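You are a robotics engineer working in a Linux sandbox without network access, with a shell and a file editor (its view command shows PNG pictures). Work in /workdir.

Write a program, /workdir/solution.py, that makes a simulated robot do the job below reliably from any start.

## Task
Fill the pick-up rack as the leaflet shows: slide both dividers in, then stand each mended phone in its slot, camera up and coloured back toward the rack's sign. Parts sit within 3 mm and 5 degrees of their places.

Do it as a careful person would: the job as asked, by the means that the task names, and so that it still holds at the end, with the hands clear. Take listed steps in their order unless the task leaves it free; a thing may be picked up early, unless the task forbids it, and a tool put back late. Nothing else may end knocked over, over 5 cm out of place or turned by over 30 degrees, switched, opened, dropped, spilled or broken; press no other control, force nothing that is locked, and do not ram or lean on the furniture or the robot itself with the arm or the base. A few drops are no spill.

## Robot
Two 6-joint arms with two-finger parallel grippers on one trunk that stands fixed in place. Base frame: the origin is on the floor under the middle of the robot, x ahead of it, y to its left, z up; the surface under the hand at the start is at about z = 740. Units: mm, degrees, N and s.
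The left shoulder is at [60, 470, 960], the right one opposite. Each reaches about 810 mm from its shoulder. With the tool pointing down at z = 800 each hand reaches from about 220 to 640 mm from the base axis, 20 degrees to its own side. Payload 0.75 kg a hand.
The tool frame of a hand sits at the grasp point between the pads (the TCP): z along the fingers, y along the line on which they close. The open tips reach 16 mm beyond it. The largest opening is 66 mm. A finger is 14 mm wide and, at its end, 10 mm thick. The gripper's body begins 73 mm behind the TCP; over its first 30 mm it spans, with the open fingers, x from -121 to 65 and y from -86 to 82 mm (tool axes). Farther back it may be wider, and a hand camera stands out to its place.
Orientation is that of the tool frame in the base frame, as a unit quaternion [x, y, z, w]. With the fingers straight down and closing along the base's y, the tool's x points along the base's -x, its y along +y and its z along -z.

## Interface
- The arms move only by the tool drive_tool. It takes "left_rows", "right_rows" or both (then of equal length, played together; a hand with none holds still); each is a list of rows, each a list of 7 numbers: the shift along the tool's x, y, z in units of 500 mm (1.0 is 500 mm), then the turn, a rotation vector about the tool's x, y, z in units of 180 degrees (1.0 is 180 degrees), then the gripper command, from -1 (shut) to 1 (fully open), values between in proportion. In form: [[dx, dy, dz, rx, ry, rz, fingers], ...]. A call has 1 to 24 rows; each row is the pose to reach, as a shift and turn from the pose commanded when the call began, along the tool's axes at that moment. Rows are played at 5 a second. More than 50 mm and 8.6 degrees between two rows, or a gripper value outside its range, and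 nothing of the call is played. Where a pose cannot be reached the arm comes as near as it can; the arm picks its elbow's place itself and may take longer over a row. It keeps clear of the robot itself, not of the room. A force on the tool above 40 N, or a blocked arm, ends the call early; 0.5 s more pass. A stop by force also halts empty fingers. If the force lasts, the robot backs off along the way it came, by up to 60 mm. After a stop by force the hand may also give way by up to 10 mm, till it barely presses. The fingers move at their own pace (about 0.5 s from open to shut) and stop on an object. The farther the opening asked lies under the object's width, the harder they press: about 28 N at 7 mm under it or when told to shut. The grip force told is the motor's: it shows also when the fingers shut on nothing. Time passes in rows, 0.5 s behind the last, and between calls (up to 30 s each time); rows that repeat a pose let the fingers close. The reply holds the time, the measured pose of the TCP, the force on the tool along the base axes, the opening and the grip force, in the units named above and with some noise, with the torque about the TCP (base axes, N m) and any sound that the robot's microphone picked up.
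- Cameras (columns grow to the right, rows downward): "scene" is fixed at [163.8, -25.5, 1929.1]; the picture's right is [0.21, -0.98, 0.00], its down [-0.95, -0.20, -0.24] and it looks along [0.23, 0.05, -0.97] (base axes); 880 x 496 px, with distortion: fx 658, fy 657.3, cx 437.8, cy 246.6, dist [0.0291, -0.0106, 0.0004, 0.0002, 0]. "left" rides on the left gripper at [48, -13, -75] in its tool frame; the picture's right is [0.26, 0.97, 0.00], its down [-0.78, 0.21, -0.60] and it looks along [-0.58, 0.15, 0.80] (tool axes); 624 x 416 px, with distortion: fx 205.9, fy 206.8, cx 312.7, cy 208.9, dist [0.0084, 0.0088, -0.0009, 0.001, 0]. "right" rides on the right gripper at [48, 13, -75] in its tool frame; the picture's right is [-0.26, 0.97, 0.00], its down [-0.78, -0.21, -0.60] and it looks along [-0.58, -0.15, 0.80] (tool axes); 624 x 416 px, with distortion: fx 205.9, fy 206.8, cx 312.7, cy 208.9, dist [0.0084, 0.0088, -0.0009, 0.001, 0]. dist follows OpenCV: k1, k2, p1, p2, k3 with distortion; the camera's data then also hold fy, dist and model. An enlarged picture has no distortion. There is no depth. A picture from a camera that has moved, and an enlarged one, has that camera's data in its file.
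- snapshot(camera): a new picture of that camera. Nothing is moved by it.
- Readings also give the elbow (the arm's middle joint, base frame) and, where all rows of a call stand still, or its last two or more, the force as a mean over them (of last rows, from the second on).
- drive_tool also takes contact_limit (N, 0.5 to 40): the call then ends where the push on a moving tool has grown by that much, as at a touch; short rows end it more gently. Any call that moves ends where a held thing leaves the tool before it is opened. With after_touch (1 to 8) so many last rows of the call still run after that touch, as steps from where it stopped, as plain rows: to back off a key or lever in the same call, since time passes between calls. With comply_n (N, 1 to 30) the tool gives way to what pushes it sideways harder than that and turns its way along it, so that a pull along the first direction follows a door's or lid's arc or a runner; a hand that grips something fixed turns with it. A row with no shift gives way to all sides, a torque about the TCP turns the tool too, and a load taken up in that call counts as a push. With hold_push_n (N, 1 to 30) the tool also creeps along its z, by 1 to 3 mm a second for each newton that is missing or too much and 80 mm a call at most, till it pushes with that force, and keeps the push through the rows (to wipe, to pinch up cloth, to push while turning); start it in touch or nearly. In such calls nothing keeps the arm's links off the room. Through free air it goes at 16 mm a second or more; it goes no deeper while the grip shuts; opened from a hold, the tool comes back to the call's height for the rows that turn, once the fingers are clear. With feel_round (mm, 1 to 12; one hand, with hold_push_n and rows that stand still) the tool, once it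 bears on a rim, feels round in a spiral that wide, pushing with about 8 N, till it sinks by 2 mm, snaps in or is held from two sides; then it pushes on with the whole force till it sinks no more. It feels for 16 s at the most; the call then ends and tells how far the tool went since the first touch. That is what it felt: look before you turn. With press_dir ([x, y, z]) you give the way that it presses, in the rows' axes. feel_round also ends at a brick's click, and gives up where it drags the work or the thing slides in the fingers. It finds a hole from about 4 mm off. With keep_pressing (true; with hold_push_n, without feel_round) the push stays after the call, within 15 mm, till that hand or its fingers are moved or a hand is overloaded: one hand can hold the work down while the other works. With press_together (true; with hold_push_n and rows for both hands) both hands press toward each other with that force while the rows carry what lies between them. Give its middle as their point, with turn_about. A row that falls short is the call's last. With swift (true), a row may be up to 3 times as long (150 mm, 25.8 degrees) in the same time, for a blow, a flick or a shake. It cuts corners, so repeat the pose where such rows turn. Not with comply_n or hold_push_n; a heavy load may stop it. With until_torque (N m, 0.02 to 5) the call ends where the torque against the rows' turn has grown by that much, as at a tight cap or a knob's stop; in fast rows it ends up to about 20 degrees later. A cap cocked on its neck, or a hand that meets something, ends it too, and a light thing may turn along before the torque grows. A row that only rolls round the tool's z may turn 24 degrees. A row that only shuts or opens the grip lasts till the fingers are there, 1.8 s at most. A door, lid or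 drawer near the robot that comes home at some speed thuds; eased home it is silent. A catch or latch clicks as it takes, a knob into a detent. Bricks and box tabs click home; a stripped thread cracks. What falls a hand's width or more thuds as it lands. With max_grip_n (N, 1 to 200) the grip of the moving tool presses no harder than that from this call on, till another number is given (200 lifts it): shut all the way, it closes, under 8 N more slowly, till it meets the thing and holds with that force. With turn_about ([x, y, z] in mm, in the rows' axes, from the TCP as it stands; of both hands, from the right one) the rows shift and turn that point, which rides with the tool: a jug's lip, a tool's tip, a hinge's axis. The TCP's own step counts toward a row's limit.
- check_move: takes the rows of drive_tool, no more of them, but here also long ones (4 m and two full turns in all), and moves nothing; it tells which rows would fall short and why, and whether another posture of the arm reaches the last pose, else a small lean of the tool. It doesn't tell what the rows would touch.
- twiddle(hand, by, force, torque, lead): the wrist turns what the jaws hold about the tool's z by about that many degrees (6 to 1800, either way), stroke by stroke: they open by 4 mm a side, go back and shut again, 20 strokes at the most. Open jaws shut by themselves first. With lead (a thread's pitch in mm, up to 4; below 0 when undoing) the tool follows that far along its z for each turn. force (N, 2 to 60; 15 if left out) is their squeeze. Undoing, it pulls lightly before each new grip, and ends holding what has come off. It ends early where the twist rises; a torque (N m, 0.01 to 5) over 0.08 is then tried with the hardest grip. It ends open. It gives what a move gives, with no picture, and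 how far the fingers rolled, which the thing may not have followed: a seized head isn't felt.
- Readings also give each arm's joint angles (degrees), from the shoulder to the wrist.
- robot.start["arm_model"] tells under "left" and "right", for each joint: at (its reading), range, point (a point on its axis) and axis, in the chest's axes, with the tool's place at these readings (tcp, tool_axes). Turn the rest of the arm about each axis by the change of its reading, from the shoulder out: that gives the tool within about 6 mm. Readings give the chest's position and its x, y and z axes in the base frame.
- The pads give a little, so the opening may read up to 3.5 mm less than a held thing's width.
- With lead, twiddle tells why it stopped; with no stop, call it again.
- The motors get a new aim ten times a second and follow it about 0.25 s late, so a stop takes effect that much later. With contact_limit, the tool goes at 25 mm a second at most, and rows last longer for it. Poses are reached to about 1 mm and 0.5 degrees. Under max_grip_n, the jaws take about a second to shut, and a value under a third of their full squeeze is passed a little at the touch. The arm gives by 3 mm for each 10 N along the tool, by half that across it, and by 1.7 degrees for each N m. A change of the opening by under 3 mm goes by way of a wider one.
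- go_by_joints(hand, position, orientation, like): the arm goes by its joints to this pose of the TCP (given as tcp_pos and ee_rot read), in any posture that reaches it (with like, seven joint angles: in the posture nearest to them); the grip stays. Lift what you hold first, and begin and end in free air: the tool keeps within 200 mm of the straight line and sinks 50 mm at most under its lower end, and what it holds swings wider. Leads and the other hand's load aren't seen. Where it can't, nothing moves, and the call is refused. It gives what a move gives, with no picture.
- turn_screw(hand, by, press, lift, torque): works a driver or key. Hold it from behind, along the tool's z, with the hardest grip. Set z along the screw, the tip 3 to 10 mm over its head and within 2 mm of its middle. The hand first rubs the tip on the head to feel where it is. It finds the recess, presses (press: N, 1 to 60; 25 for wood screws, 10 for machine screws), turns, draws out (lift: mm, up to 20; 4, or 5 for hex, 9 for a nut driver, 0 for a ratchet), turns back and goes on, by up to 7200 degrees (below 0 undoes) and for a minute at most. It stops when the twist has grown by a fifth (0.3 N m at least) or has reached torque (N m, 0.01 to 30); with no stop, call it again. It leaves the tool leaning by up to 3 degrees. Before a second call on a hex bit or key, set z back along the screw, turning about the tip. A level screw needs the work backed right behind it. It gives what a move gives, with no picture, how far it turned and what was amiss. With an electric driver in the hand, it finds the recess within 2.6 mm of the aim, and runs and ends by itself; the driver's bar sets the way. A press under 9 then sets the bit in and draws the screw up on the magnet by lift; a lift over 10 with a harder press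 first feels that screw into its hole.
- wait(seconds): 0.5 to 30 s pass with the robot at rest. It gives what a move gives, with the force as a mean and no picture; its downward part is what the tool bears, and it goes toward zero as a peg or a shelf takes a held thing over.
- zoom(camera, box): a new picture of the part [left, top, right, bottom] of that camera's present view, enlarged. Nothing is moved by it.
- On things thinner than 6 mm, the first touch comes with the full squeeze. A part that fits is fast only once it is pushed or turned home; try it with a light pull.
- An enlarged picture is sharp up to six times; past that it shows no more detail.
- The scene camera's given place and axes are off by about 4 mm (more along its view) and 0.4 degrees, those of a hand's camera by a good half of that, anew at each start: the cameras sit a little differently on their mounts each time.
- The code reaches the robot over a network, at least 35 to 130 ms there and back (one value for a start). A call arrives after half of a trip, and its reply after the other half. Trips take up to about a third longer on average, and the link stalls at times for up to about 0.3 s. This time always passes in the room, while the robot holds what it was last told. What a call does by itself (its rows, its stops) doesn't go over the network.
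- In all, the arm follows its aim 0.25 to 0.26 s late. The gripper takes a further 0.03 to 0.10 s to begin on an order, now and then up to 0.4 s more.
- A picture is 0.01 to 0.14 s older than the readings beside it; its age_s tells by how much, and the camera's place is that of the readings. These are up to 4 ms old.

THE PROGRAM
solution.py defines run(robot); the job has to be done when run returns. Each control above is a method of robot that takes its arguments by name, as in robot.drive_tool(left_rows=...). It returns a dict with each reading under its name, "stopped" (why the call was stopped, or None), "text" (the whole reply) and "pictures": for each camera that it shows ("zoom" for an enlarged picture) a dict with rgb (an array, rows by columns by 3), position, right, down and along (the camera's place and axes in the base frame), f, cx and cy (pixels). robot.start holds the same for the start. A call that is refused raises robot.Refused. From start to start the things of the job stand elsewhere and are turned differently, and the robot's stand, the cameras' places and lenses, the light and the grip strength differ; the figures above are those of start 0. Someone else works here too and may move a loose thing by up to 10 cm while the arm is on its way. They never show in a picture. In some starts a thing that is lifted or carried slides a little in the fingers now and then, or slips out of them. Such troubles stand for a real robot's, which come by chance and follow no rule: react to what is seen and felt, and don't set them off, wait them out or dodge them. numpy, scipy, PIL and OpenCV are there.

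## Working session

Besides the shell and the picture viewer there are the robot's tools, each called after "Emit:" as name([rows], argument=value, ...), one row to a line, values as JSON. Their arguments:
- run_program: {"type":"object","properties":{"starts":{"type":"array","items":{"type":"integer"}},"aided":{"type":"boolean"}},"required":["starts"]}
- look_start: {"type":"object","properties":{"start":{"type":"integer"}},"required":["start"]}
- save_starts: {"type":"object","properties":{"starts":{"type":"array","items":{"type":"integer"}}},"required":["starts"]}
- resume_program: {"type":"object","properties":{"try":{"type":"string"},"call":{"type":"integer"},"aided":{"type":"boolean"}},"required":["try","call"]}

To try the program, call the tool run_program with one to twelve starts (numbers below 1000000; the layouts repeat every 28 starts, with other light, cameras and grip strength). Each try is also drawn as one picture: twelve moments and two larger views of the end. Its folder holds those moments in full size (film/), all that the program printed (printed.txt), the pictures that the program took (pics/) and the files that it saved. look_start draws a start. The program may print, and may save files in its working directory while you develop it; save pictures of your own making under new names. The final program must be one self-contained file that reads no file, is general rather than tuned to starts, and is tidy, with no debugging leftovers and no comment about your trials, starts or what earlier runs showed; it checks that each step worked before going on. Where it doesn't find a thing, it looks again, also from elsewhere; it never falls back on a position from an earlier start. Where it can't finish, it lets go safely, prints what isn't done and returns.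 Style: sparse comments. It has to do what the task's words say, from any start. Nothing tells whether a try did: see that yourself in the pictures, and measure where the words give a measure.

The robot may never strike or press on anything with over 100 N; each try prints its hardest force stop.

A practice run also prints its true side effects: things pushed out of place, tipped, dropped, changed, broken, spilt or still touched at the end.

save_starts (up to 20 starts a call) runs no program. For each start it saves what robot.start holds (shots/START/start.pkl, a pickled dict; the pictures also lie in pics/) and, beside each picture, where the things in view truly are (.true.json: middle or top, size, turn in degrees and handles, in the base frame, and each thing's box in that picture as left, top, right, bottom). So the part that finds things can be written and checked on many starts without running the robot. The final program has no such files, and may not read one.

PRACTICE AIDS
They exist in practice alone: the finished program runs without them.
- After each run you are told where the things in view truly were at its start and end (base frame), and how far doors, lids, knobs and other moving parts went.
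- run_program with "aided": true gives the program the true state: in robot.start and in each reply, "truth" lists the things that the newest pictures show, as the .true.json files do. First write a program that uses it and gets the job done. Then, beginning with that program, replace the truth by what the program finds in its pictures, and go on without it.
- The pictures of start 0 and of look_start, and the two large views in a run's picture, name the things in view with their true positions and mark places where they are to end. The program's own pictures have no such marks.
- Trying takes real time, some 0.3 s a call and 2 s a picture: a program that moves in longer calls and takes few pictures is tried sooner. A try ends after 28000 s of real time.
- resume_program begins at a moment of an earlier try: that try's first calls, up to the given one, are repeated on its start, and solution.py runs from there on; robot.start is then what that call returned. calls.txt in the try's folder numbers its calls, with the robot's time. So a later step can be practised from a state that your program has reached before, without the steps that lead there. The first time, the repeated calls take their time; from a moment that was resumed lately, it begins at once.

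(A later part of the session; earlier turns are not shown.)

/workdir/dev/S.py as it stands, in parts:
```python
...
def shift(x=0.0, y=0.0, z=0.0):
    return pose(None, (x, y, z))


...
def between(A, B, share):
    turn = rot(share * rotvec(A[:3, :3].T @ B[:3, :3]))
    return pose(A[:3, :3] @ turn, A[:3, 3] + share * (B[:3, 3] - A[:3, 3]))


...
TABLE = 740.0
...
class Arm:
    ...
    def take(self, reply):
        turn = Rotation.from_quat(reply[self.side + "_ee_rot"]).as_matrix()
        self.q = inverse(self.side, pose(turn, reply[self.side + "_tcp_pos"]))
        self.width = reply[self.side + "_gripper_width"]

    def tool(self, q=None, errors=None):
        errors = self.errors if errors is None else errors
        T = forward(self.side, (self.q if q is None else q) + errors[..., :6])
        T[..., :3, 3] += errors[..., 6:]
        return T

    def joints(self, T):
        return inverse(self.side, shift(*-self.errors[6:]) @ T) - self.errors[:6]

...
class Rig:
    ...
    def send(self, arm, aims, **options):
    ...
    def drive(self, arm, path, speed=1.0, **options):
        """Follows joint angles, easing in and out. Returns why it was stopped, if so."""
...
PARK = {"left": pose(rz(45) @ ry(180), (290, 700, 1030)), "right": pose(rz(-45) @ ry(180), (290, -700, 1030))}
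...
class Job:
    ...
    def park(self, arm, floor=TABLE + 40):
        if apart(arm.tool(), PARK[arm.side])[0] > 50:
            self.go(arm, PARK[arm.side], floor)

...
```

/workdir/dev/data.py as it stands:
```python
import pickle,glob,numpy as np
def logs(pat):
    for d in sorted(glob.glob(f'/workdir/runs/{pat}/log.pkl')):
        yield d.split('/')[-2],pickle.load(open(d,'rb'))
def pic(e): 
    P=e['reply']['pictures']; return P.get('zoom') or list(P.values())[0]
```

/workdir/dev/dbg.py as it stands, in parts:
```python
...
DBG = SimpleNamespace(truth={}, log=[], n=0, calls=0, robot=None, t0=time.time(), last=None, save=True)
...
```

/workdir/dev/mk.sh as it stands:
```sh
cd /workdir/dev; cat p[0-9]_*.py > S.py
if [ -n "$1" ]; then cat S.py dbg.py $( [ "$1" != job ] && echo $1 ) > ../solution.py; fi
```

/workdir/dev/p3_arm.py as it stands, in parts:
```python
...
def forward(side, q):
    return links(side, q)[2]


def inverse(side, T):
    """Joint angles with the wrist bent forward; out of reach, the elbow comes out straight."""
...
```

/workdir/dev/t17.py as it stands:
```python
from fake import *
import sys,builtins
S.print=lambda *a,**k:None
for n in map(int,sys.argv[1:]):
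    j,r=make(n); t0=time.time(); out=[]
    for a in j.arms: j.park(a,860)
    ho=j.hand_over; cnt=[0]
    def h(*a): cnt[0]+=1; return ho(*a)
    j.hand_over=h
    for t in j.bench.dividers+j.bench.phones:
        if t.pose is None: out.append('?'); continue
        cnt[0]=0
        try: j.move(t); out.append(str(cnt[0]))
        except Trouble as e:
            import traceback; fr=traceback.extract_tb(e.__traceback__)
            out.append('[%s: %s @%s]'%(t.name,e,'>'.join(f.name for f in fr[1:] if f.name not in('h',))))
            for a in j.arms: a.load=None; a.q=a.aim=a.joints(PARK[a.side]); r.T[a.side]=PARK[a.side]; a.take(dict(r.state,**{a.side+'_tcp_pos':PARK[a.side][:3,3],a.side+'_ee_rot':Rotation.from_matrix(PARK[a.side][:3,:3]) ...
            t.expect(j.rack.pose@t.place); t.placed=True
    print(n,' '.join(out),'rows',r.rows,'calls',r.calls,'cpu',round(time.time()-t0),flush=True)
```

View /workdir/start0/pics/000_scene.png

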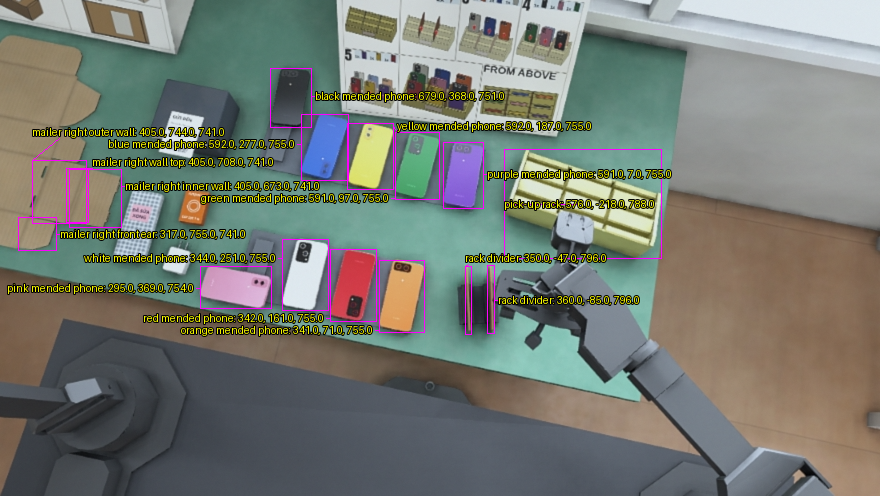

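```bash
cd /workdir/runs; cut -c1-190 009_start11/dbg.txt | sed -n '60,230p'
```

```text
   purple phone err [ 1.8  3.  -2. ] yaw 0.5 (tilt 1/0)
   first divider err [0.4 1.6 3.9] yaw 0.4 (tilt 1/2)
   second divider err [0.6 1.  2.3] yaw 0.2 (tilt 2/2)
 > pick 49 t 74.2 first divider
    go c49-51 left at [ 290.  700. 1030.] q [ 45.  -5. 104.   3.  80.   1.] off [-1.2  3.5  9.   0.6  1.2  0.1] w 66.0
    go c51-52 right at [ 376.  -109.4  935.3] q [ 58.  47.  47. -27. 112. 104.] off [-3.7 -0.2 -0.3 -0.1 -0.9  0.7] w 65.8
  f041 c53 right first divider q 0.69 col 0.3 d [ 0.8 -1.9 -4.  -0.4 -1.7  0.7] err [-1.2  2.  -0.1] yaw 1.1 (tilt 3/2)
  f042 c53 right first divider q 0.31 col 0.3 d [-10.4  -3.1  -0.4   0.8  -1.4  -0.2] err [ 5.7 -9.5  3.8] yaw -179.8 (tilt 1/2)
    grip c54 right 26.0 w 25.8 0.1
    go c54-55 right at [ 407.4 -187.9  903.2] q [41. 24. 87. -6. 72. 36.] off [1.1 1.3 0.2 0.7 0.1 0.1] w 25.8
  f043 c56 right first divider q 0.79 col 0.8 d [-0.1  0.8  0.9  1.4  0.  -0.8] err [-1.7  2.1  0.8] yaw 0.3 (tilt 3/2)
    line c57 right at [ 405.3 -189.3  884.7] off [ 1.4  0.3  1.4 -0.   0.1  0.1] F [7.2 6.6 3. ] w 25.8
  f044 c58 right first divider q 0.80 col 0.8 d [-0.   1.3  1.1  0.7 -0.   0.1] err [-1.   2.2  1.9] yaw 0.3 (tilt 4/2)
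    line c59 right at [ 405.3 -189.7  877.1] off [-2.2  0.1 -2.1 -0.2 -0.4  0.4] F [6.5 4.5 4.5] w 25.8
    line c60 right at [ 405.3 -189.7  877.1] off [ 1.2  0.5 -1.3 -0.1  0.  -0.4] F [5.4 4.  2.4] w 25.8
    line c61 right at [ 406.8 -190.9  846.1] off [-2.7 -0.4 -4.2 -0.4 -0.4 -0.1] F [2.8 3.9 6.1] w 25.8
    line c62 right at [ 406.8 -190.9  846.1] off [ 0.3  0.1 -0.5 -0.1 -0.3  0.1] F [-1.1 -1.6  3.7] w 25.8
    grip c63 right 0 w 2.3 24.8
    line c64 right at [ 406.4 -190.1  891. ] off [ 3.7 -1.4  6.6  0.4  0.6 -0. ] F [-1.2 -1.2 -9.9] w 2.3
  f045 c65 right first divider q 0.87 col 0.8 d [ 0.8 -2.1  0.6 -1.4 -0.5  0.1] err [-3.2 -0.1  0.3] yaw 0.7 (tilt 4/3)
 > insert 65 t 99.1 first divider
    go c65-66 right at [ 531.5 -401.7  956.6] q [  8.  25.  74.   0.  82. -65.] off [-3.2  1.7 -3.2 -0.1 -0.8 -0.3] w 2.3
  f046 c67 right first divider q 0.80 col 0.5 d [ 0.1 -0.7  0.  -0.5 -0.1  0. ] err [ 0.7 -1.   2.9] yaw 0.6 (tilt 1/0)
  f047 c68 right rack q 0.73 d [-0.8 -1.   1.7 -0.1  0.  -0.1] err [2.9 1.6 1. ] yaw 0.2 (tilt 0/0)
    line c69 right at [ 530.7 -402.1  939.3] off [-2.6 -0.1 -0.7 -0.2 -0.4 -0.2] F [4.3 1.9 7.2] w 2.3
    line c70 right at [ 530.7 -402.1  939.3] off [ 0.2 -0.9  2.  -0.3  0.3  0.1] F [19.1  3.5  1. ] w 2.3
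    line c71 right at [ 530.7 -402.1  921.3] off [1.9 1.2 1.3 0.  0.4 0.2] F [4.5 0.6 6.5] w 2.3
     offset 77.0 [-1.5 -2.4 76.2 -1.2 -2.4 75.5]
    line c72 right at [ 530.7 -402.1  874. ] off [ 1.3  0.5  1.  -0.2  0.1  0.1] F [5.7 0.7 6.1] w 2.3
     offset 29.666666666666668 [-1.  -1.4 28.7 -0.9 -1.4 28.5]
    line c73 right at [ 530.7 -402.1  843.3] off [ 0.5 -1.1 -7.1  0.3 -0.3 -0.1] F [ 3.1 -1.4 16.1] w 2.4
     offset -1 [ 1.8 -0.2  5.6  1.7 -0.2  6.2]
    line c74 right at [ 530.7 -402.1  841.3] off [ 0.4 -1.5 -9.1  0.8 -0.4  0.1] F [ 2.6 -2.1 23. ] w 2.4
     offset -3 [ 2.8 -0.1  5.6  3.  -0.1  6.3]
  f048 c75 right first divider q 0.81 col 0.6 d [ 0.4  1.5 -0.1  1.  -0.3 -0.3] err [ 2.4 -0.7  1. ] yaw -0.2 (tilt 2/0)
    grip c76 right 13.0 w 13.7 0.5
    line c77 right at [ 531.3 -401.3  883.8] off [ 0.3 -2.6  2.2 -0.  -0.1 -0.1] F [-2.7 -0.1 -8.6] w 13.5
 > pick 77 t 112.6 second divider
    go c77-78 right at [ 416.5 -336.   922.7] q [  2.  14. 109.  40.  72. -74.] off [-2.2  0.3 -0.1  0.6  0.  -0.2] w 13.5
  f049 c79 right second divider q 0.69 col 0.2 d [ 0.9 -0.4 -3.  -0.2 -0.5 -0.5] err [ 1.4  2.4 -0.7] yaw -0.3 (tilt 2/2)
  f050 c79 right second divider q 0.33 col 0.3 d [ 2.4  0.2  8.7  0.1 -2.9 -0.5] err [ 1.3  2.9 10.9] yaw 179.8 (tilt 1/2)
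    grip c80 right 26.0 w 26.3 0.1
    go c80-81 right at [ 407.8 -231.   902.5] q [  36.   20.   96.   -5.   68. -148.] off [-1.5  1.2  8.  -0.7 -0.4 -0. ] w 26.3
  f051 c82 right second divider q 0.81 col 1.0 d [-1.1 -0.6  0.9 -0.5 -0.3  0.4] err [1.1 3.8 0.1] yaw 0.2 (tilt 2/2)
    line c83 right at [ 408.2 -229.7  883.2] off [-0.3  1.5  1.1 -0.2 -0.3 -0.2] F [2.1 3.3 5.5] w 26.3
  f052 c84 right second divider q 0.80 col 1.0 d [ 0.6  1.   0.2 -0.3 -0.  -0. ] err [2.3 3.2 0.3] yaw 0.2 (tilt 2/2)
    line c85 right at [ 410.  -230.4  874.3] off [ 0.3  1.1  2.3 -0.2 -0.  -0.2] F [3.2 2.9 6.7] w 26.3
    line c86 right at [ 410.  -230.4  874.3] off [ 0.2  0.3 -2.5  0.3  0.1  0.7] F [-2.6 -0.3 -9.4] w 26.3
    line c87 right at [ 409.9 -231.7  843.3] off [-0.3 -0.1  0.6 -0.  -0.2  0.2] F [3.7 2.8 6.8] w 26.3
    grip c88 right 0 w 2.6 24.9
    line c89 right at [ 410.5 -231.4  886.9] off [ 1.5  0.2 -1.2  0.   0.   0.1] F [-2.3 -1.3 -9.3] w 2.4
  f053 c90 right second divider q 0.78 col 1.0 d [-0.1 -1.4  0.2  0.3  0.2 -0.2] err [1.6 3.1 0.7] yaw 0.4 (tilt 2/2)
 > insert 90 t 128.4 second divider
    go c90-93 right at [ 609.  -429.1  956.7] q [  5.  46.  39.  -2.  97. 112.] off [ 1.6 -1.   1.9  0.6  0.4 -0.5] w 2.4
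  f054 c94 right second divider q 0.75 col 0.8 d [-0.   0.2  0.6 -0.   0.  -0.2] err [1.2 5.8 0.7] yaw 0.5 (tilt 1/1)
  f055 c95 right rack q 0.72 d [-1.3  3.6 -1.9 -0.1  0.  -0.1] err [ 0.7  5.7 -1. ] yaw 0.1 (tilt 0/0)
    line c96 right at [ 608.8 -426.3  935.5] off [ 0.8  0.7 -0.2  0.4  0.2  0.4] F [27.2  1.9  4.4] w 2.4
    line c97 right at [ 608.8 -426.3  917.5] off [-1.9  0.6  2.5 -0.2 -0.3 -0.1] F [33.9  2.4  1.9] w 2.5
     offset 77.0 [ 1.  -2.5 74.9  0.9 -2.5 74.4]
    line c98 right at [ 608.8 -426.3  870.2] off [-1.5  1.9  1.1 -0.3 -0.1  0.2] F [11.2 -0.3  5.7] w 2.5
     offset 29.666666666666668 [ 2.2 -1.7 28.7  2.6 -1.7 28.5]
    line c99 right at [ 608.8 -426.3  839.5] off [-0.7  0.6 -7.4 -0.6  0.3  0.1] F [15.7 -0.4 15. ] w 2.1
     offset -1 [ 1.4 -0.1  6.1  1.6 -0.1  6.6]
    line c100 right at [ 608.8 -426.3  949.5] off [ 3.1 -1.2  4.1  0.6  0.  -0.3] F [-31.2  -4.5  -8.1] w 2.1
  f056 c101 right second divider q 0.81 col 0.7 d [-0.1  0.   0.4  0.1  0.  -0.2] err [1.8 4.5 2.2] yaw 0.3 (tilt 1/0)
  f057 c102 right rack q 0.70 d [-1.3 -0.5  0.8 -0.1 -0.   0.1] err [1.4 3.7 0.1] yaw 0.2 (tilt 0/0)
    line c103 right at [ 607.6 -426.9  936. ] off [ 1.  -0.6  2.4  0.6 -0.  -0.1] F [34.9  4.4  4.3] w 2.1
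    line c104 right at [ 607.6 -426.9  936. ] off [ 0.5 -0.8  0.1 -0.  -0.2 -0.1] F [34.6  4.4  3.9] w 2.1
    line c105 right at [ 607.6 -426.9  918. ] off [-0.5  0.5  2.1 -0.1  0.1  0. ] F [8.  0.7 5.4] w 2.4
     offset 77.0 [ 0.6 -0.6 74.8  0.7 -0.6 75. ]
    line c106 right at [ 607.6 -426.9  870.7] off [-1.4  0.8 -0.2 -0.3  0.1  0.1] F [10.2  0.4  6. ] w 2.4
     offset 29.666666666666668 [ 1.2 -1.3 29.7  1.4 -1.3 29.9]
    line c107 right at [ 607.6 -426.9  840. ] off [-0.8  2.4 -7.3 -0.7  0.1  0.2] F [15.8 -0.9 14.5] w 2.4
     offset -1 [ 3.4 -0.6  6.3  3.7 -0.6  6.4]
    line c108 right at [ 607.6 -426.9  950. ] off [ 2.3 -0.9  4.7  0.8  0.  -0.2] F [-31.8  -3.3  -7.1] w 2.3
  f058 c109 right second divider q 0.81 col 0.8 d [ 0.7  0.7  0.   0.3 -0.4 -0.1] err [1.7 4.5 2.6] yaw 0.2 (tilt 0/1)
  f059 c110 right rack q 0.69 d [-0.8  0.6  0.7  0.  -0.1 -0.1] err [0.8 3.5 1. ] yaw 0.1 (tilt 0/0)
    line c111 right at [ 606.7 -427.1  936.7] off [-0.4 -1.3 -2.6 -0.2  0.3 -0.2] F [35.6  4.2  4.5] w 2.3
    line c112 right at [ 606.7 -427.1  918.7] off [-0.7  1.8 -3.5 -0.4 -0.1 -0.1] F [8.3 1.2 6.1] w 2.5
     offset 77.0 [ 2.7 -1.1 80.7  2.5 -1.1 80.4]
    line c113 right at [ 606.7 -427.1  871.4] off [-0.9  2.2 -2.6 -0.5  0.   0.2] F [ 9.1 -0.2  6. ] w 2.5
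     offset 29.666666666666668 [ 2.9 -0.9 32.2  3.3 -0.9 32.3]
    line c114 right at [ 606.7 -427.1  840.7] off [-0.8  1.4 -6.1 -0.7  0.   0.2] F [19.6  0.  15.7] w 2.5
     offset -1 [ 2.3 -0.6  5.   2.7 -0.6  5.1]
    line c115 right at [ 606.7 -427.1  838.7] off [-0.7  1.5 -8.1 -0.7  0.2  0.2] F [-12.1  -2.8  13.4] w 2.5
     offset -3 [ 2.4 -0.2  4.9  2.8 -0.2  5.2]
  f060 c116 right second divider q 0.78 col 0.9 d [-0.1  0.   0.6 -0.7 -0.  -0.2] err [2.3 2.4 2.2] yaw -0.2 (tilt 1/1)
    grip c117 right 13.0 w 13.5 1.2
    line c118 right at [ 606.  -425.   884.1] off [ 1.7 -3.4 10.4  1.1 -0.2 -0.3] F [-2.9 -0.9 -9.4] w 13.5
 > pick 118 t 170.7 white phone
    go c118-119 right at [ 290. -700. 1030.] q [-44.  -7. 103.  -2.  84.   3.] off [ 2.   0.4  0.4 -0.8 -0.5 -0. ] w 13.5
    grip c119 left 66.0 w 66.0 0.1
    go c119-121 left at [376.6 135.9 822.3] q [-48.  31.  92.   3.  54. 128.] off [-0.4  1.8 -3.6 -0.   0.4  0.3] w 66.0
  f061 c122 left white phone q 0.93 col 0.2 plain 0.78 end 5.08 d [ 2.2 -1.6  2.9 -0.   0.8  0. ] err [-3.9 -2.2  1. ] yaw 0.2 (tilt 0/0)
    line c123 left at [376.4 133.6 784.8] off [ 0.1 -0.4 -0.8 -0.3  0.1 -0.6] F [-8.   8.8  3.6] w 66.0
  f062 c124 left white phone q 0.93 col 0.1 plain 0.68 end 5.03 d [-0.3 -0.3 -0.7  0.   0.1  0.2] err [-3.3 -0.9 -0.3] yaw 0.4 (tilt 0/0)
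    line c125 left at [376.3 134.  775.1] off [-1.7 -0.2 -1.8 -0.  -0.2 -0.3] F [-4.5  4.1  4.7] w 66.0
    line c126 left at [376.3 134.  775.1] off [-0.8  0.2  0.6  0.2  0.1 -0.1] F [-4.6  6.2  4.5] w 66.0
    line c127 left at [376.4 134.  761.1] off [-1.   1.2 -1.2  0.   0.3  0.6] F [-5.5  5.   8.5] w 66.0
    grip c128 left 0 w 58.3 24.7
    line c129 left at [375.7 133.2 807.5] off [-0.7 -0.5  0.1  0.2 -0.2  0.4] F [-2.8  1.5 -9.5] w 58.3
  f063 c130 left white phone q 0.93 col 0.2 d [ 0.3 -0.7  1.1  0.2 -0.  -0.2] err [-4.   0.  -0.4] yaw 0.9 (tilt 0/0)
   chain 6.0 [array([   3.5,   54.2,   -0. ,    0. , -127.3,  127.3])]
 > hand_over 130 t 190.5 left 
    go c130-131 left at [460.5   6.3 931.4] q [-64.  39.  75.  68.  51. 143.] off [-4.2  3.   0.9  0.1 -0.5  0.4] w 58.3
    grip c132 right 32.0 w 32.4 0.1
  f064 c133 left white phone q 0.88 col 0.4 d [-0.2  0.1  0.   0.  -0.1 -0.1] err [-1.9  0.8  2.6] yaw 0.6 (tilt 56/56)
    go c133-134 right at [492.1 -96.8 974. ] q [ 24.  41.  68.  63.  78. 118.] off [-11.7   4.8   5.9  -0.1  -1.6   0.9] w 32.4
    line c135 right at [487.2 -79.5 965.3] off [-0.2  2.3 -0.1 -0.  -0.4  0.4] F [-16.6  -9.9  -0.5] w 32.4
  f065 c136 right white phone q 0.59 col 0.4 d [ 0.2 -5.9 -0.5 -2.1  0.4  0.1] err [-4.1  5.4 -2.1] yaw 0.9 (tilt 55/56)
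    line c137 right at [483.6 -73.1 960.8] off [ 0.6  1.2 -0.2  0.1 -0.1  0.1] F [23.3 11.  -3.4] w 32.4
    line c138 right at [476.2 -46.3 947.2] off [ 0.2  0.4 -0.5 -0.4 -0.1 -0.2] F [-18.4 -11.4   0.7] w 32.4
    grip c139 right 0 w 7.8 24.9
    grip c140 left 66.0 w 66.2 0.1
    line c141 left at [409.1   9.1 957.4] off [ 7.6 -5.9 -3.7  0.1  0.8 -0.9] F [  9.1 -20.3  -3.5] w 66.2
  f066 c142 right white phone q 0.57 col 1.8 d [ 1.1 -0.9 -0.1  0.3  0.2 -0.1] err [ 0.4  2.3 -2.2] yaw 0.8 (tilt 57/57)
  f067 c142 right white phone q 0.55 col 1.8 d [ 1.2 -1.4 -0.   0.4  0.2 -0.2] err [ 0.2  2.7 -2.4] yaw 0.7 (tilt 57/57)
 > insert 142 t 207.8 white phone
    go c142-144 left at [ 290.  700. 1030.] q [ 44.  -6. 104.   2.  80.   0.] off [-0.2  2.3  7.9  0.8  0.7 -0.3] w 66.2
    go c144-146 right at [ 494.9 -374.7  976.4] q [14. 18. 81. -2. 82. 31.] off [ 5.3  3.  -3.  -0.5  0.2 -0.7] w 7.8
  f068 c147 right white phone q 0.42 col 3.1 d [-0.1 -1.1  0.1  0.2 -0.3 -0.6] err [ 2.2 -1.1 -3.2] yaw 0.4 (tilt 90/90)
  f069 c147 right white phone q 0.42 col 3.1 d [ 0.  -1.7  0.2  0.2 -0.3 -0.7] err [ 2.3 -1.2 -3.7] yaw 0.4 (tilt 89/90)
  f070 c148 right rack q 0.83 d [-0.2 -2.9  0.2 -0.1 -0.1  0. ] err [ 1.2 -1.5  1.2] yaw 0.1 (tilt 0/0)
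    line c149 right at [ 494.1 -377.3  957.4] off [ 1.2 -0.4  2.   0.   0.4  0.1] F [3.2 1.5 5.5] w 7.8
    line c150 right at [ 494.1 -377.3  957.4] off [-0.6  1.4 -1.6 -0.  -0.2  0.2] F [-0.9 -0.4 -9. ] w 7.8
    line c151 right at [ 494.1 -377.3  957.4] off [-0.9  0.7 -1.2  0.1 -0.2 -0. ] F [15.7  3.9 -0.6] w 7.8
    line c152 right at [ 494.1 -377.3  957.4] off [ 0.6  0.7 -0.1 -0.2  0.1 -0. ] F [14.6  4.1 -1.2] w 7.8
    line c153 right at [ 494.1 -377.3  939.4] off [ 1.1  0.7  0.4  0.   0.2 -0. ] F [2.9 1.5 5.7] w 7.8
     offset 39.0 [-1.3  0.4 38.6 -1.3  0.4 38.5]
    line c154 right at [ 494.1 -377.3  917.4] off [ 0.8 -1.4  2.1  0.  -0.2 -0.1] F [3.6 0.6 5.4] w 7.8
     offset 17.0 [-0.3 -1.6 14.7 -0.3 -1.5 14.9]
    line c155 right at [ 494.1 -377.3  899.4] off [ 0.2  0.2 -0.6 -0.   0.3  0.4] F [ 1.8 -0.1  5.2] w 7.8
     offset -1 [-0.8  0.4 -0.3 -0.8  0.  -0.6]
    line c156 right at [ 494.1 -377.3  897.4] off [-0.9 -0.1 -1.4 -0.3  0.   0. ] F [4.  1.9 8.5] w 7.8
     offset -3 [ 0.8  0.4 -1.6  0.8  0.4 -1.6]
  f071 c157 right white phone q 0.24 col 4.3 d [-0.3 -0.3  0.1 -0.1 -0.3 -0.4] err [ 2.6 -2.6 -4.4] yaw -0.1 (tilt 90/90)
  f072 c157 right white phone q 0.23 col 4.3 d [-0.2 -0.3  0.1 -0.1 -0.2 -0.4] err [ 2.6 -2.6 -4.5] yaw -0.0 (tilt 90/90)
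    grip c158 right 18.0 w 17.8 0.1
    line c159 right at [ 496.1 -377.5  941.3] off [-1.2 -1.9  0.6  0.2 -0.2  0.1] F [-1.   0.2 -8.9] w 17.8
 > pick 159 t 233.5 blue phone
    go c159-160 right at [ 290. -700. 1030.] q [-44.  -6. 102.  -1.  85.   3.] off [ 0.3  2.  -2.4 -1.1 -0.1  0.2] w 17.8
    grip c160 left 66.0 w 66.2 0.0
    go c160-162 left at [561.5  51.7 809.4] q [-48.  52.  65.  41.  31. -60.] off [-0.6 -6.3 -1.6 -0.2  0.1 -0.5] w 66.2
  f073 c163 left blue phone q 0.85 col 0.3 plain 0.99 end 2.35 d [ 2.8 -0.5 -0.3  0.7 -1.3  0.7] err [ 1.1  5.2 -2.3] yaw 1.0 (tilt 0/0)
    line c164 left at [584.7  45.9 781.2] off [-1.3 -4.6 -4.2  0.4 -0.3  0.8] F [-19.2  20.3   5.2] w 66.2
  f074 c165 left blue phone q 0.81 col 0.5 plain 0.98 end 2.35 d [-1.2 -0.8  0.8 -0.3 -0.1 -0.1] err [ 0.2  3.2 -1.7] yaw 0.8 (tilt 0/0)
    line c166 left at [590.7  43.4 774.7] off [-1.6 -1.1  0.4  0.2 -0.3  0.3] F [-20.6  21.3   4.8] w 66.2
    line c167 left at [590.7  43.4 774.7] off [ 6.4  2.5  2.3 -0.5  0.5 -0.1] F [ 21.  -23.6 -10.9] w 66.2
    line c168 left at [590.7  43.4 774.7] off [ 2.1  1.4  0.4 -0.4 -0.  -0. ] F [-2.4  3.  -6.1] w 66.2
    line c169 left at [590.7  43.4 774.7] off [-3.6 -0.2 -1.7  0.2 -0.3  0.1] F [-17.7  21.    6.5] w 66.2
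    line c170 left at [590.7  43.4 774.7] off [ 3.8  2.6  0.  -0.2  0.2  0.1] F [-3.   3.9  3. ] w 66.2
    line c171 left at [590.7  43.4 774.7] off [-1.2 -0.5  0.6 -0.  -0.3  0.2] F [-19.4  21.3   6.8] w 66.2
    line c172 left at [599.5  41.2 764. ] off [ 0.9 -1.8  0.6 -0.   0.2  0.1] F [-21.6  22.9   6.6] w 66.2
    grip c173 left 0 w 58.4 24.8
    line c174 left at [599.3  39.8 808.1] off [-1.5  0.6 -0.5  0.3 -0.3 -0.4] F [ 17.8 -20.  -10.3] w 58.4
  f075 c175 left blue phone q 0.84 col 1.0 d [ 0.5  0.1 -0.4  0.1 -0.1  0.2] err [ 0.3  2.7 -3.2] yaw 1.2 (tilt 0/0)
   chain 19.0 [array([  14.1,  -36.3,   -0. ,   29.6, -110.4, -110.4]), array([-16.2,  -3.5,  -0. ,  69.3,  69.3,  69.3]), array([   3.5,   54.2,   -0. ,    0. , -127.3,  127.3])]
 > hand_over 175 t 256.4 left 
    go c175-176 left at [493.3  16.1 882.3] q [-33.  48.  72. -75.  53. 125.] off [ 1.7 -3.7  0.7  0.8  0.2  0. ] w 58.4
    grip c177 right 32.0 w 32.2 0.0
  f076 c178 left blue phone q 0.82 col 1.5 d [ 0.1  0.1 -0.2  0.1  0.1 -0.1] err [-3.6 -2.  -2.4] yaw 0.9 (tilt 28/28)
    go c178-179 right at [ 501.6 -103.6  929.1] q [ 23.  44.  67.  62.  77. -13.] off [ 1.8 -1.7 -1.   1.6  0.6  0.8] w 32.2
    line c180 right at [496.8 -86.5 919.9] off [-1.1 -0.7  0.3  0.2 -0.3 -0.1] F [-9.2 -5.2  3.7] w 32.2
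  f077 c181 right blue phone q 0.79 col 0.7 d [ 2.6  2.5 -0.5 -0.7 -0.1 -0.1] err [ 0.1  1.2 -2.1] yaw 0.9 (tilt 28/28)
    line c182 right at [496.  -78.2 916.9] off [ 1.3 -2.   0.9 -0.1  0.2  0.6] F [-19.6 -11.3   2.1] w 32.2
    line c183 right at [496.  -78.2 916.9] off [-0.8  2.3 -1.4  0.4 -0.1 -0.5] F [-2.7 -1.5 -4.1] w 32.2
    line c184 right at [496.  -78.2 916.9] off [-1.3  0.9  0.4  0.1 -0.4 -0.4] F [4.4 1.1 4.5] w 32.2
    line c185 right at [496.  -78.2 916.9] off [-1.2 -0.9 -0.9 -0.  -0.2  0.1] F [2.3 1.9 4.3] w 32.2
    line c186 right at [496.  -78.2 916.9] off [-0.4 -0.4  1.1 -0.1  0.   0.4] F [-2.4 -0.7  3.1] w 32.2
    line c187 right at [488.5 -51.7 902.5] off [ 0.7 -1.6  0.1  0.1 -0.1  0.4] F [-19.5 -12.    3.8] w 32.2
    grip c188 right 0 w 8.0 25.1
```

```bash
cd /workdir/runs; tail -n 32 010_start11/dbg.txt | cut -c1-200; ls 010_start11 | head -30; ls 009_start11 | grep -v '^f'; cat ../dev/t20.py ../dev/t21.py ../dev/dv.py
```

```text
  f028 c25 right rack q 0.80 d [-0.6  0.3 -2.2  0.1 -0.2  0.2] err [ 1.2  5.  -1.8] yaw 0.3 (tilt 0/0)
    go c25-26 right at [ 410.6 -365.   934. ] q [ 38.  -2. 132. -67.  48.  68.] off [-0.2  0.1 -0.5  0.  -0.1  0.2] w 65.8
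  f030 c28 right rack q 0.76 d [ 1.5  0.6  1.4 -0.1 -0.1  0.2] err [3.9 4.5 1.4] yaw 0.4 (tilt 0/0)
    go c28-30 right at [ 547.7 -604.2  928. ] q [-31.  47.  58.  45. 100. 128.] off [ 0.   3.9  5.6  0.2 -0.2  0. ] w 65.8
  f031 c31 right rack q 0.85 d [-0.1  3.5  0.7 -0.   0.2 -0.1] err [4.8 7.9 1.5] yaw 0.2 (tilt 0/0)
    go c31-32 right at [ 459.3 -556.9  936.5] q [-34.  11. 115.  58.  64.  88.] off [-0.  -0.4  0.8  0.3 -0.2  0.7] w 65.8
  f032 c33 right rack q 0.83 d [-1.3 -0.4 -1.7 -0.1  0.1 -0. ] err [ 4.2  5.9 -1. ] yaw 0.1 (tilt 0/0)
az 50.954899688611505 turn 25.0
0 35 [ 40.1  63.9  45.3 -17.5  39.3  26.3] 19.936169 0.8269487821897015
0 40 [ 40.5  61.   53.7 -24.8  29.8  33.7] 19.026062 0.04546984047153795
0 45 [ 40.9  59.2  60.  -37.6  21.9  46.6] 10.513123 1.0190222709660075
180 35 [  40.3   62.7   48.7  -18.3   37.3 -152.5] 18.40337 0.6776680137342426
180 40 [  40.6   60.2   56.2  -26.3   28.2 -144.5] 17.592052 0.052518555327589526
180 45 [  41.    58.8   62.   -40.4   20.7 -130.4] 15.49054 1.3372352805203886
    grip c34 right 30 w 30.2 0.0
    go c34-36 right at [571.5 -69.4 819.7] q [ 41.  48.  70. -29.  27.  39.] off [-3.1 -4.9 -0.8  0.4 -0.1 -0.4] w 30.2
  f033 c37 right yellow phone q 0.77 col 0.6 plain 0.94 end 3.48 d [ 0.7  2.4 -5.5  0.3  1.5 -0.4] err [ 5.2  7.  -7.4] yaw -0.1 (tilt 1/0)
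    line c38 right at [608.4 -54.8 780.6] off [ 0.2 -1.4  0.5  0.4  0.4 -0.3] F [-21.4 -18.    4.7] w 30.2
    line c39 right at [608.4 -54.8 762.6] off [-10.2  -0.1  -6.7  -0.2  -1.   -0.2] F [-16.9 -14.6  14. ] w 30.2
twist None [-17.9, -9.0, 11.3] [-7.8 -0.6 -1.3  0.8 -1.7  0.8]
    line c41 right at [587.1 -85.2 818.4] off [16.6 -0.   9.4 -0.2  2.1 -0.4] F [19.8 12.7 -7.5] w 29.9
  f034 c42 right yellow phone q 0.42 col 0.5 plain 0.96 end 0.83 d [ -0.3  -4.2  -2.5  -0.    7.6 -20.5] err [ 5.5 13.1 -9.7] yaw 0.5 (tilt 9/0)
Traceback (most recent call last):
  File "solution.py", line 1629, in run
    try: (experiment if 'experiment' in globals() else _run)(Spy(robot))
         ~~~~~~~~~~~~~~~~~~~~~~~~~~~~~~~~~~~~~~~~~~~~~~~~~~~^^^^^^^^^^^^
  File "solution.py", line 1662, in experiment
    t.expect(t.pose@pose(rz(turn)),np.array([6,6,3,5,5,10.])); j.look(arm,t)
                                                               ~~~~~~^^^^^^^
  File "solution.py", line 1273, in look
    raise Trouble(f"the {thing.name} is not where it was")
<run_path>.Trouble: the yellow phone is not where it was
calls.txt
dbg.txt
f001_c005.jpg
f002_c005.jpg
f003_c006.jpg
f004_c006.jpg
f005_c007.jpg
f006_c008.jpg
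f007_c008.jpg
f008_c009.jpg
f009_c009.jpg
f010_c010.jpg
f011_c010.jpg
f012_c011.jpg
f013_c012.jpg
f014_c013.jpg
f015_c014.jpg
f016_c015.jpg
f017_c016.jpg
f018_c016.jpg
f019_c017.jpg
f020_c017.jpg
f021_c018.jpg
f022_c018.jpg
f023_c019.jpg
f024_c019.jpg
f025_c021.jpg
f026_c022.jpg
f027_c024.jpg
f028_c025.jpg
calls.txt
dbg.txt
log.pkl
pics
printed.txt
solution.py
from fake import *
for n in range(14):
    j,r=make(n); out=''
    for t in j.bench.phones:
        if t.pose is None: out+=' ?'; continue
        G=list(top_grasps(t.pose)); T=t.pose@np.array([g.G for g in G]); best=(1e9,)
        for a in j.arms:
            q=a.joints(T); need=np.maximum(q[:,1]-62,(44-q[:,2])/2).clip(0)+(q[:,4]<14)*100+np.array([g.cost for g in G])/100
            k=need.argmin()
            if need[k]<best[0]: best=(need[k],a.side[0],q[k,1:3].round(),t.pose[:2,3],round(heading(t.pose)),round(G[k].cost,1))
        if best[0]>0.06: out+='\n    %s %s'%(t.colour,best[1:])
    print(n,out)
from fake import *
# how much lean toward the shoulder (any direction) the hard phones need
for n,c in ((0,'purple'),(2,'green'),(11,'yellow'),(4,'green'),(4,'yellow'),(6,'yellow')):
    j,r=make(n); t=[t for t in j.bench.phones if t.colour==c][0]; print(n,c,t.pose[:3,3],t.pose[:3,2])
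    for a in j.arms:
        line=''
        for roll in (0,8,15,20,25):
            best=min(((a.joints(t.pose@pose(ry(s*roll))@edge_grasp(90+tilt,y,0).G)[1],tilt,y) for s in(1,-1) for tilt in range(-60,61,10) for y in(-40,-28,-14,0,14,28,40)))
            line+=' | r%d q1=%.0f t%d y%d'%(roll,*best)
        print('   ',a.side,line)
from S import *
from data import *
from mont import mont
import time
np.set_printoptions(suppress=True,linewidth=200,precision=2)
def nominal(h):
    return twist(np.array([48,-12.8,-75,-31.14,-23.99,72.42]) if h=='left' else np.array([48,12.8,-75,-25.67,-33.42,100.78]))
def handview(e,h,w=66):
    v=View(pic(e)); v.read=v.told@inv(nominal(h))
    v.blockers=[(fingers_solid(w,3),inv(nominal(h)))]
    return v
def draw(view,items,k=1.5,im=None):
    if im is None: im=cv2.resize(view.image[:,:,::-1].astype(np.uint8),None,fx=k,fy=k,interpolation=cv2.INTER_CUBIC)
    for solid,M,col in items:
        X,u,n,_=view.edge_points(solid,M,4)
        for p in u: cv2.circle(im,tuple(((p+.5)*k*8-4).astype(int).tolist()),7,col,-1,cv2.LINE_AA,3)
    return im
def truth_rack(tr):
    t=[t for t in tr if t['name']=='pick-up rack'][0]; return pose(rz(t['yaw']),[*t['centre'][:2],740])
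def truth_phone(tr,c):
    t=[t for t in tr if t['name']==c+' mended phone'][0]; return pose(rz(t['yaw']),t['centre']),t['tilt']
```

```bash
cd /workdir/dev; sh mk.sh; (OMP_NUM_THREADS=1 python3 t17.py 0 1 2 3 4 5 6 > /tmp/a.txt 2>&1 &) ; (OMP_NUM_THREADS=1 python3 t17.py 7 8 9 10 11 12 13 > /tmp/b.txt 2>&1 &)
cat > x4.py <<'E'
def experiment(robot):
    j=Job(robot); rig=j.rig; b=j.bench
    arm=j.right
    def show(tag):
        L=DBG.last; print(tag,'q',arm.q,'aim',arm.aim,'F',L['right_wrist_force'],'t',L['t'])
    for a in j.right, j.left: j.park(a, TABLE + 120)
    arm.learn_friction=lambda *a:None
    for q2 in (44,38,32,26):
        q=np.array([-60,60-q2/2-2,q2,0,70,0.]); T=arm.tool(q); print('far',q2,T[:3,3])
        for k in range(3):
            try: r=rig.drive(arm,q[None])
            except Trouble as e: r=e
            show('  drive %s'%r)
            if not r: break
            print('  ',DBG.last['text'][:600].replace('\n',' | '))
            rig.send(arm,np.array([arm.aim]*2)); show('   still')
        for dz in (-40,0,-40,0):
            path=arm.joints(np.array([between(arm.tool(),shift(z=dz)@T,a) for a in np.linspace(.1,1,10)]))
            r=rig.drive(arm,path,0.3); show('  dz %s %s'%(dz,r))
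            if r:
                print('  ',DBG.last['text'][:600].replace('\n',' | '))
                rig.send(arm,np.array([arm.aim]*2)); show('   still')
    for k in range(6):
        r=rig.drive(arm,arm.joints(PARK['right'])[None]); show('  back %s'%r)
        if not r: break
    # absolute command
    for d in (0,0,5,-5,30,-30):
        T=forward('right',arm.q); T=shift(z=d)@T; q0=arm.q.copy()
        r=robot.go_by_joints(hand='right',position=T[:3,3].tolist(),orientation=Rotation.from_matrix(T[:3,:3]).as_quat().tolist())
        arm.take(r); arm.aim=inverse('right',T); show('  abs %d'%d)
        rig.send(arm,np.array([arm.aim]*2)); show('   still')
    print('  ',r['text'][:500].replace('\n',' | '))
    r=robot.check_move(right_rows=[[0,0,0,0,0,0,1],[0,0,-1,0,0,0,1],[2,0,0,0,0,0,1]]); print('  ',{k:v for k,v in r.items() if k!='pictures'})
E
sh mk.sh x4.py
```

```text
(no output)
```

Emit:
run_program(starts=[11], aided=true)

```text
start 11: the program ran to its end; ended at 53 s after 36 calls; force stops 0; side effects: none; picture: runs/011_start11/film.png
truly, at the start (base frame, mm): pick-up rack middle [561.0, -438.0, 788.0], turned -16.0 degrees; rack divider middle [386.0, -198.0, 796.0], turned -83.0 degrees; rack divider middle [391.0, -237.0, 796.0], turned -83.0 degrees; white mended phone middle [383.0, 135.0, 755.0], turned -85.0 degrees; blue mended phone middle [631.0, 30.0, 755.0], turned 75.0 degrees; orange mended phone middle [392.0, -45.0, 755.0], turned -86.0 degrees; green mended phone middle [594.0, -146.0, 755.0], turned -104.0 degrees; pink mended phone middle [379.0, 224.0, 755.0], turned -85.0 degrees; black mended phone middle [649.0, 118.0, 755.0], turned 75.0 degrees; red mended phone middle [387.0, 45.0, 755.0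], turned 94.0 degrees; yellow mended phone middle [613.0, -58.0, 755.0], turned -104.0 degrees; purple mended phone middle [576.0, -234.0, 755.0], turned -100.0 degrees; divider stand middle [388.0, -219.0, 752.0], turned -83.0 degrees; short phone mat middle [385.0, 90.0, 745.0], turned -87.0 degrees; charger middle [378.0, 334.0, 750.0], turned -94.0 degrees
truly, at the end (base frame, mm): pick-up rack middle [561.0, -438.0, 788.0], turned -16.0 degrees; rack divider middle [386.0, -198.0, 796.0], turned -83.0 degrees; rack divider middle [391.0, -237.0, 796.0], turned -83.0 degrees; white mended phone middle [383.0, 135.0, 755.0], turned -85.0 degrees; blue mended phone middle [631.0, 30.0, 755.0], turned 75.0 degrees; orange mended phone middle [392.0, -45.0, 755.0], turned -86.0 degrees; green mended phone middle [594.0, -146.0, 755.0], turned -104.0 degrees; pink mended phone middle [379.0, 224.0, 755.0], turned -85.0 degrees; black mended phone middle [649.0, 118.0, 755.0], turned 75.0 degrees; red mended phone middle [387.0, 45.0, 755.0], turned 94.0 degrees; yellow mended phone middle [613.0, -58.0, 755.0], turned -104.0 degrees; purple mended phone middle [576.0, -234.0, 755.0], turned -100.0 degrees; mailer front wall middle [366.0, 725.0, 741.0], turned to 0.0 degrees (shut 90.0, open 0.0); mailer right front ear middle [367.0, 605.0, 741.0], turned to -0.0 degrees (shut 90.0, open 0.0); mailer middle [455.0, 725.0, 741.0], turned -90.0 degrees; mailer left front ear middle [367.0, 845.0, 741.0], turned to -0.0 degrees (shut 90.0, open 0.0)
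truly, parts that move: mailer front wall turns from 90 (shut) to 0 (open) degrees: 0 at the start, 0 to 0 on the way, 0 at the end; mailer right front ear turns from 90 (shut) to 0 (open) degrees: -0 at the start, -0 to -0 on the way, -0 at the end; mailer left front ear turns from 90 (shut) to 0 (open) degrees: -0 at the start, -0 to -0 on the way, -0 at the end
far 44 [  370.1 -1007.1  1046.6]
far 38 [  378.2 -1021.2  1055.4]
far 32 [  385.5 -1033.9  1063.9]
far 26 [  391.9 -1044.9  1072.2]
calls 36 real 30 sim 53.0
```

```bash
cat /workdir/runs/011_start11/dbg.txt | cut -c1-900; cat /tmp/a.txt /tmp/b.txt
```

```text
    go c0-1 right at [ 290. -700. 1030.] q [-45.  -7. 103.   1.  84.  -1.] off [ 1.5  0.4 -7.9 -0.8 -1.1 -0.4] w 65.8
    go c1-2 left at [ 290.  700. 1030.] q [ 46.  -7. 103.  -1.  83.   1.] off [ 1.6 -0.1 -1.4  1.3 -0.3 -0. ] w 66.0
far 44 [  370.1 -1007.1  1046.6]
  drive None q [-59.8  37.   44.4   0.8  69.7   0.8] aim [-59.7  36.8  43.4  -0.2  69.3   1.2] F [-13.1, 25.1, -8.7] t 10.7
  dz -40 None q [-59.8  36.2  54.1   0.8  61.3   1. ] aim [-59.7  33.5  54.4  -0.2  60.7   0.6] F [16.4, -27.3, 5.3] t 11.9
  dz 0 None q [-59.9  36.1  45.7   0.7  69.2   0.7] aim [-59.6  36.8  43.4  -0.2  70.    0.6] F [-15.1, 25.6, -10.4] t 13.7
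  dz -40 None q [-59.9  36.   54.1   0.8  61.6   0.8] aim [-59.7  33.5  54.4  -0.3  60.7   0.6] F [15.4, -25.8, 5.4] t 15.1
  dz 0 None q [-60.   36.9  44.5   1.   69.8   0.6] aim [-59.7  36.8  43.4  -0.2  70.    0.7] F [-15.2, 26.6, -10.9] t 16.6
far 38 [  378.2 -1021.2  1055.4]
  drive None q [-59.9  39.9  38.7   1.   70.    0.7] aim [-59.7  39.8  37.4  -0.2  70.    0.7] F [-15.1, 27.3, -11.2] t 17.6
  dz -40 None q [-60.   38.2  50.1   1.2  60.2   0.3] aim [-59.7  35.7  49.9  -0.3  60.    0.7] F [16.9, -28.7, 6.5] t 19.0
  dz 0 None q [-60.   39.9  38.8   1.2  69.7   0.3] aim [-59.7  39.7  37.4  -0.2  70.    0.7] F [-15.3, 27.6, -11.7] t 20.6
  dz -40 None q [-59.9  38.3  49.6   1.   60.8   0.5] aim [-59.7  35.7  49.9  -0.3  60.    0.6] F [16.0, -28.7, 7.0] t 22.0
  dz 0 None q [-60.1  40.   38.4   0.9  69.9   0.6] aim [-59.7  39.8  37.4  -0.2  70.    0.6] F [-16.8, 27.6, -11.5] t 23.7
far 32 [  385.5 -1033.9  1063.9]
  drive None q [-60.1  42.7  32.9   1.2  70.    0.5] aim [-59.7  42.8  31.4  -0.2  70.    0.7] F [-15.0, 25.9, -8.5] t 24.8
  dz -40 None q [-60.   40.4  45.7   0.8  59.7   0.5] aim [-59.7  37.7  45.9  -0.2  59.    0.7] F [17.0, -30.0, 6.2] t 26.2
  dz 0 None q [-60.   42.9  33.    0.8  69.5   0.6] aim [-59.7  42.8  31.4  -0.2  70.    0.6] F [-13.0, 22.1, -9.1] t 28.0
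  dz -40 None q [-59.9  40.1  46.3   1.2  59.2   0.8] aim [-59.7  37.6  45.9  -0.2  59.    0.6] F [17.9, -29.9, 6.5] t 29.4
  dz 0 None q [-59.9  43.   32.2   1.   70.2   0.8] aim [-59.7  42.8  31.4  -0.2  70.    0.7] F [-15.1, 27.8, -12.0] t 31.0
far 26 [  391.9 -1044.9  1072.2]
  drive None q [-59.8  47.5  23.8   0.8  70.9   0.7] aim [-59.7  45.8  25.4  -0.2  69.4   0.6] F [4.0, -7.3, 5.0] t 32.1
  dz -40 None q [-60.   42.4  41.7   1.3  58.8   0.4] aim [-59.6  39.3  42.6  -0.3  57.7   0.6] F [17.3, -30.5, 6.6] t 33.9
  dz 0 None q [-59.9  46.3  25.6   0.8  70.5   0.9] aim [-59.6  45.8  25.4  -0.2  70.    0.7] F [-15.6, 26.9, -12.4] t 35.8
  dz -40 None q [-60.   41.9  42.3   1.   58.4   0.7] aim [-59.7  39.3  42.6  -0.2  57.7   0.6] F [13.8, -24.4, 4.1] t 37.4
  dz 0 None q [-59.9  48.1  22.1   1.1  72.4   0.7] aim [-59.7  45.8  25.4  -0.2  70.    0.7] F [-14.0, 25.5, -11.8] t 39.2
  back None q [-45.1  -6.3 103.3   0.8  83.    0.1] aim [-44.4  -7.5 103.4  -0.2  83.3   0.6] F [9.1, -10.4, 3.5] t 42.1
  abs 0 q [-45.1  -6.3 103.3   0.8  82.9  -0.1] aim [-45.1  -6.3 103.3   0.8  83.    0.1] F [2.4, -0.8, 6.7] t 42.9
   still q [-45.2  -6.  103.2   0.9  83.1  -0. ] aim [-45.1  -6.3 103.3   0.8  83.    0.1] F [-1.9, 1.5, 1.8] t 43.9
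  abs 0 q [-45.1  -6.  103.4   0.9  83.2  -0.1] aim [-45.2  -6.  103.2   0.9  83.1  -0. ] F [-2.3, 3.4, 0.5] t 44.7
   still q [-45.1  -6.  103.4   0.9  83.2  -0.1] aim [-45.2  -6.  103.2   0.9  83.1  -0. ] F [-1.5, 2.5, 1.5] t 45.7
  abs 5 q [-45.   -6.  103.5   0.9  83.6   0. ] aim [-45.1  -6.1 102.6   0.9  84.1  -0.1] F [-4.4, 6.5, -5.5] t 46.5
   still q [-45.   -6.  103.5   0.9  83.7   0. ] aim [-45.1  -6.1 102.6   0.9  84.1  -0.1] F [-4.6, 5.7, -5.4] t 47.4
  abs -5 q [-45.1  -5.7 104.1   0.9  83.    0.2] aim [-45.   -5.9 104.3   0.9  82.7   0. ] F [0.7, -3.3, 7.4] t 48.2
   still q [-45.2  -5.6 104.    0.9  83.1   0. ] aim [-45.   -5.9 104.3   0.9  82.7   0. ] F [-0.3, -1.2, 6.9] t 49.2
  abs 30 q [-45.   -5.7 100.1   0.8  88.2   0.1] aim [-45.2  -6.2  98.8   0.9  88.8   0.1] F [-4.6, 5.5, -8.3] t 50.1
   still q [-45.1  -5.8  99.8   0.8  88.5   0.1] aim [-45.2  -6.2  98.8   0.9  88.8   0.1] F [-5.8, 6.5, -9.2] t 51.1
  abs -30 q [-45.2  -5.  104.6   0.9  83.1  -0. ] aim [-45.1  -5.1 104.8   0.8  82.8  -0. ] F [1.6, -1.3, 6.3] t 52.0
   still q [-45.3  -4.9 104.6   0.9  83.2  -0.1] aim [-45.1  -5.1 104.8   0.8  82.8  -0. ] F [0.9, 0.1, 5.2] t 53.0
   t: 52.0 | left_tcp_pos: [286.6, 698.8, 1033.2] | left_ee_rot: [-0.383, 0.924, -0.008, 0.01] | left_wrist_force: [1.8, 1.8, -0.3] | left_torque: [0.01, -0.01, 0.02] | left_gripper_width: 66.0 | left_grip_force: 0.0 | left_joint angles: [-46.0, -7.2, 0.0, 103.5, 1.3, 83.0, -1.1] | left_elbow: [76.0, 484.3, 1265.1] | right_tcp_pos: [287.9, -694.9, 1014.9] | right_ee_rot: [0.385, 0.923, 0.016, -0.018] | right_wrist_force: [1.6, -1.3, 6.3] | right_torque: [0.3, 0.26, 0.01] | right_gripper_width: 65.8 | right_grip_force: 0.0 | rig
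   {'stopped': None, 'text': 'right hand would fall short: row 2, 3 (row 2: joint 5 at its end (1 is at the shoulder); short by 295.0 mm and 0.0 degrees; no clear posture reaches the last pose from here)', 'right hand would fall short': 'row 2, 3 (row 2: joint 5 at its end (1 is at the shoulder); short by 295.0 mm and 0.0 degrees; no clear posture reaches the last pose from here)', 'truth': [{'name': 'pick-up rack', 'centre': [561.0, -438.0, 788.0], 'size': [258.0, 116.0, 97.0], 'yaw': -16.0, 'tilt': 0, 'foot_top_z': [740.0, 837.0]}, {'name': 'rack divider', 'centre': [386.0, -198.0, 796.0], 'size': [3.0, 105.0, 104.0], 'yaw': -83.0, 'tilt': 2, 'foot_top_z': [744.0, 848.0]}, {'name': 'rack divider', 'centre': [391.0, -237.0, 796.0], 'size': [3.0, 105.0, 104.0], 'yaw': -83.0, 'tilt': 2, 'foot_top_z': [744.0, 848.0]}, {'name': 'white mended phone', 'centre': [383.0, 135.0, 755.0], 'size': 
0 0 0 1 1 1 1 [pink phone: no way to take the pink phone to its place @move>pick>choose_grasp] 1 1 1 [purple phone: no way to take the purple phone to its place @move>pick>choose_grasp] rows 1444 calls 230 cpu 26
1 0 0 1 1 1 1 1 1 1 1 2 rows 1846 calls 299 cpu 39
7 0 0 1 1 1 1 1 1 1 1 [purple phone: no way to take the purple phone to its place @move>pick>choose_grasp] rows 1793 calls 265 cpu 34
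8 0 0 1 1 1 1 1 1 2 1 4 rows 2096 calls 324 cpu 40
```

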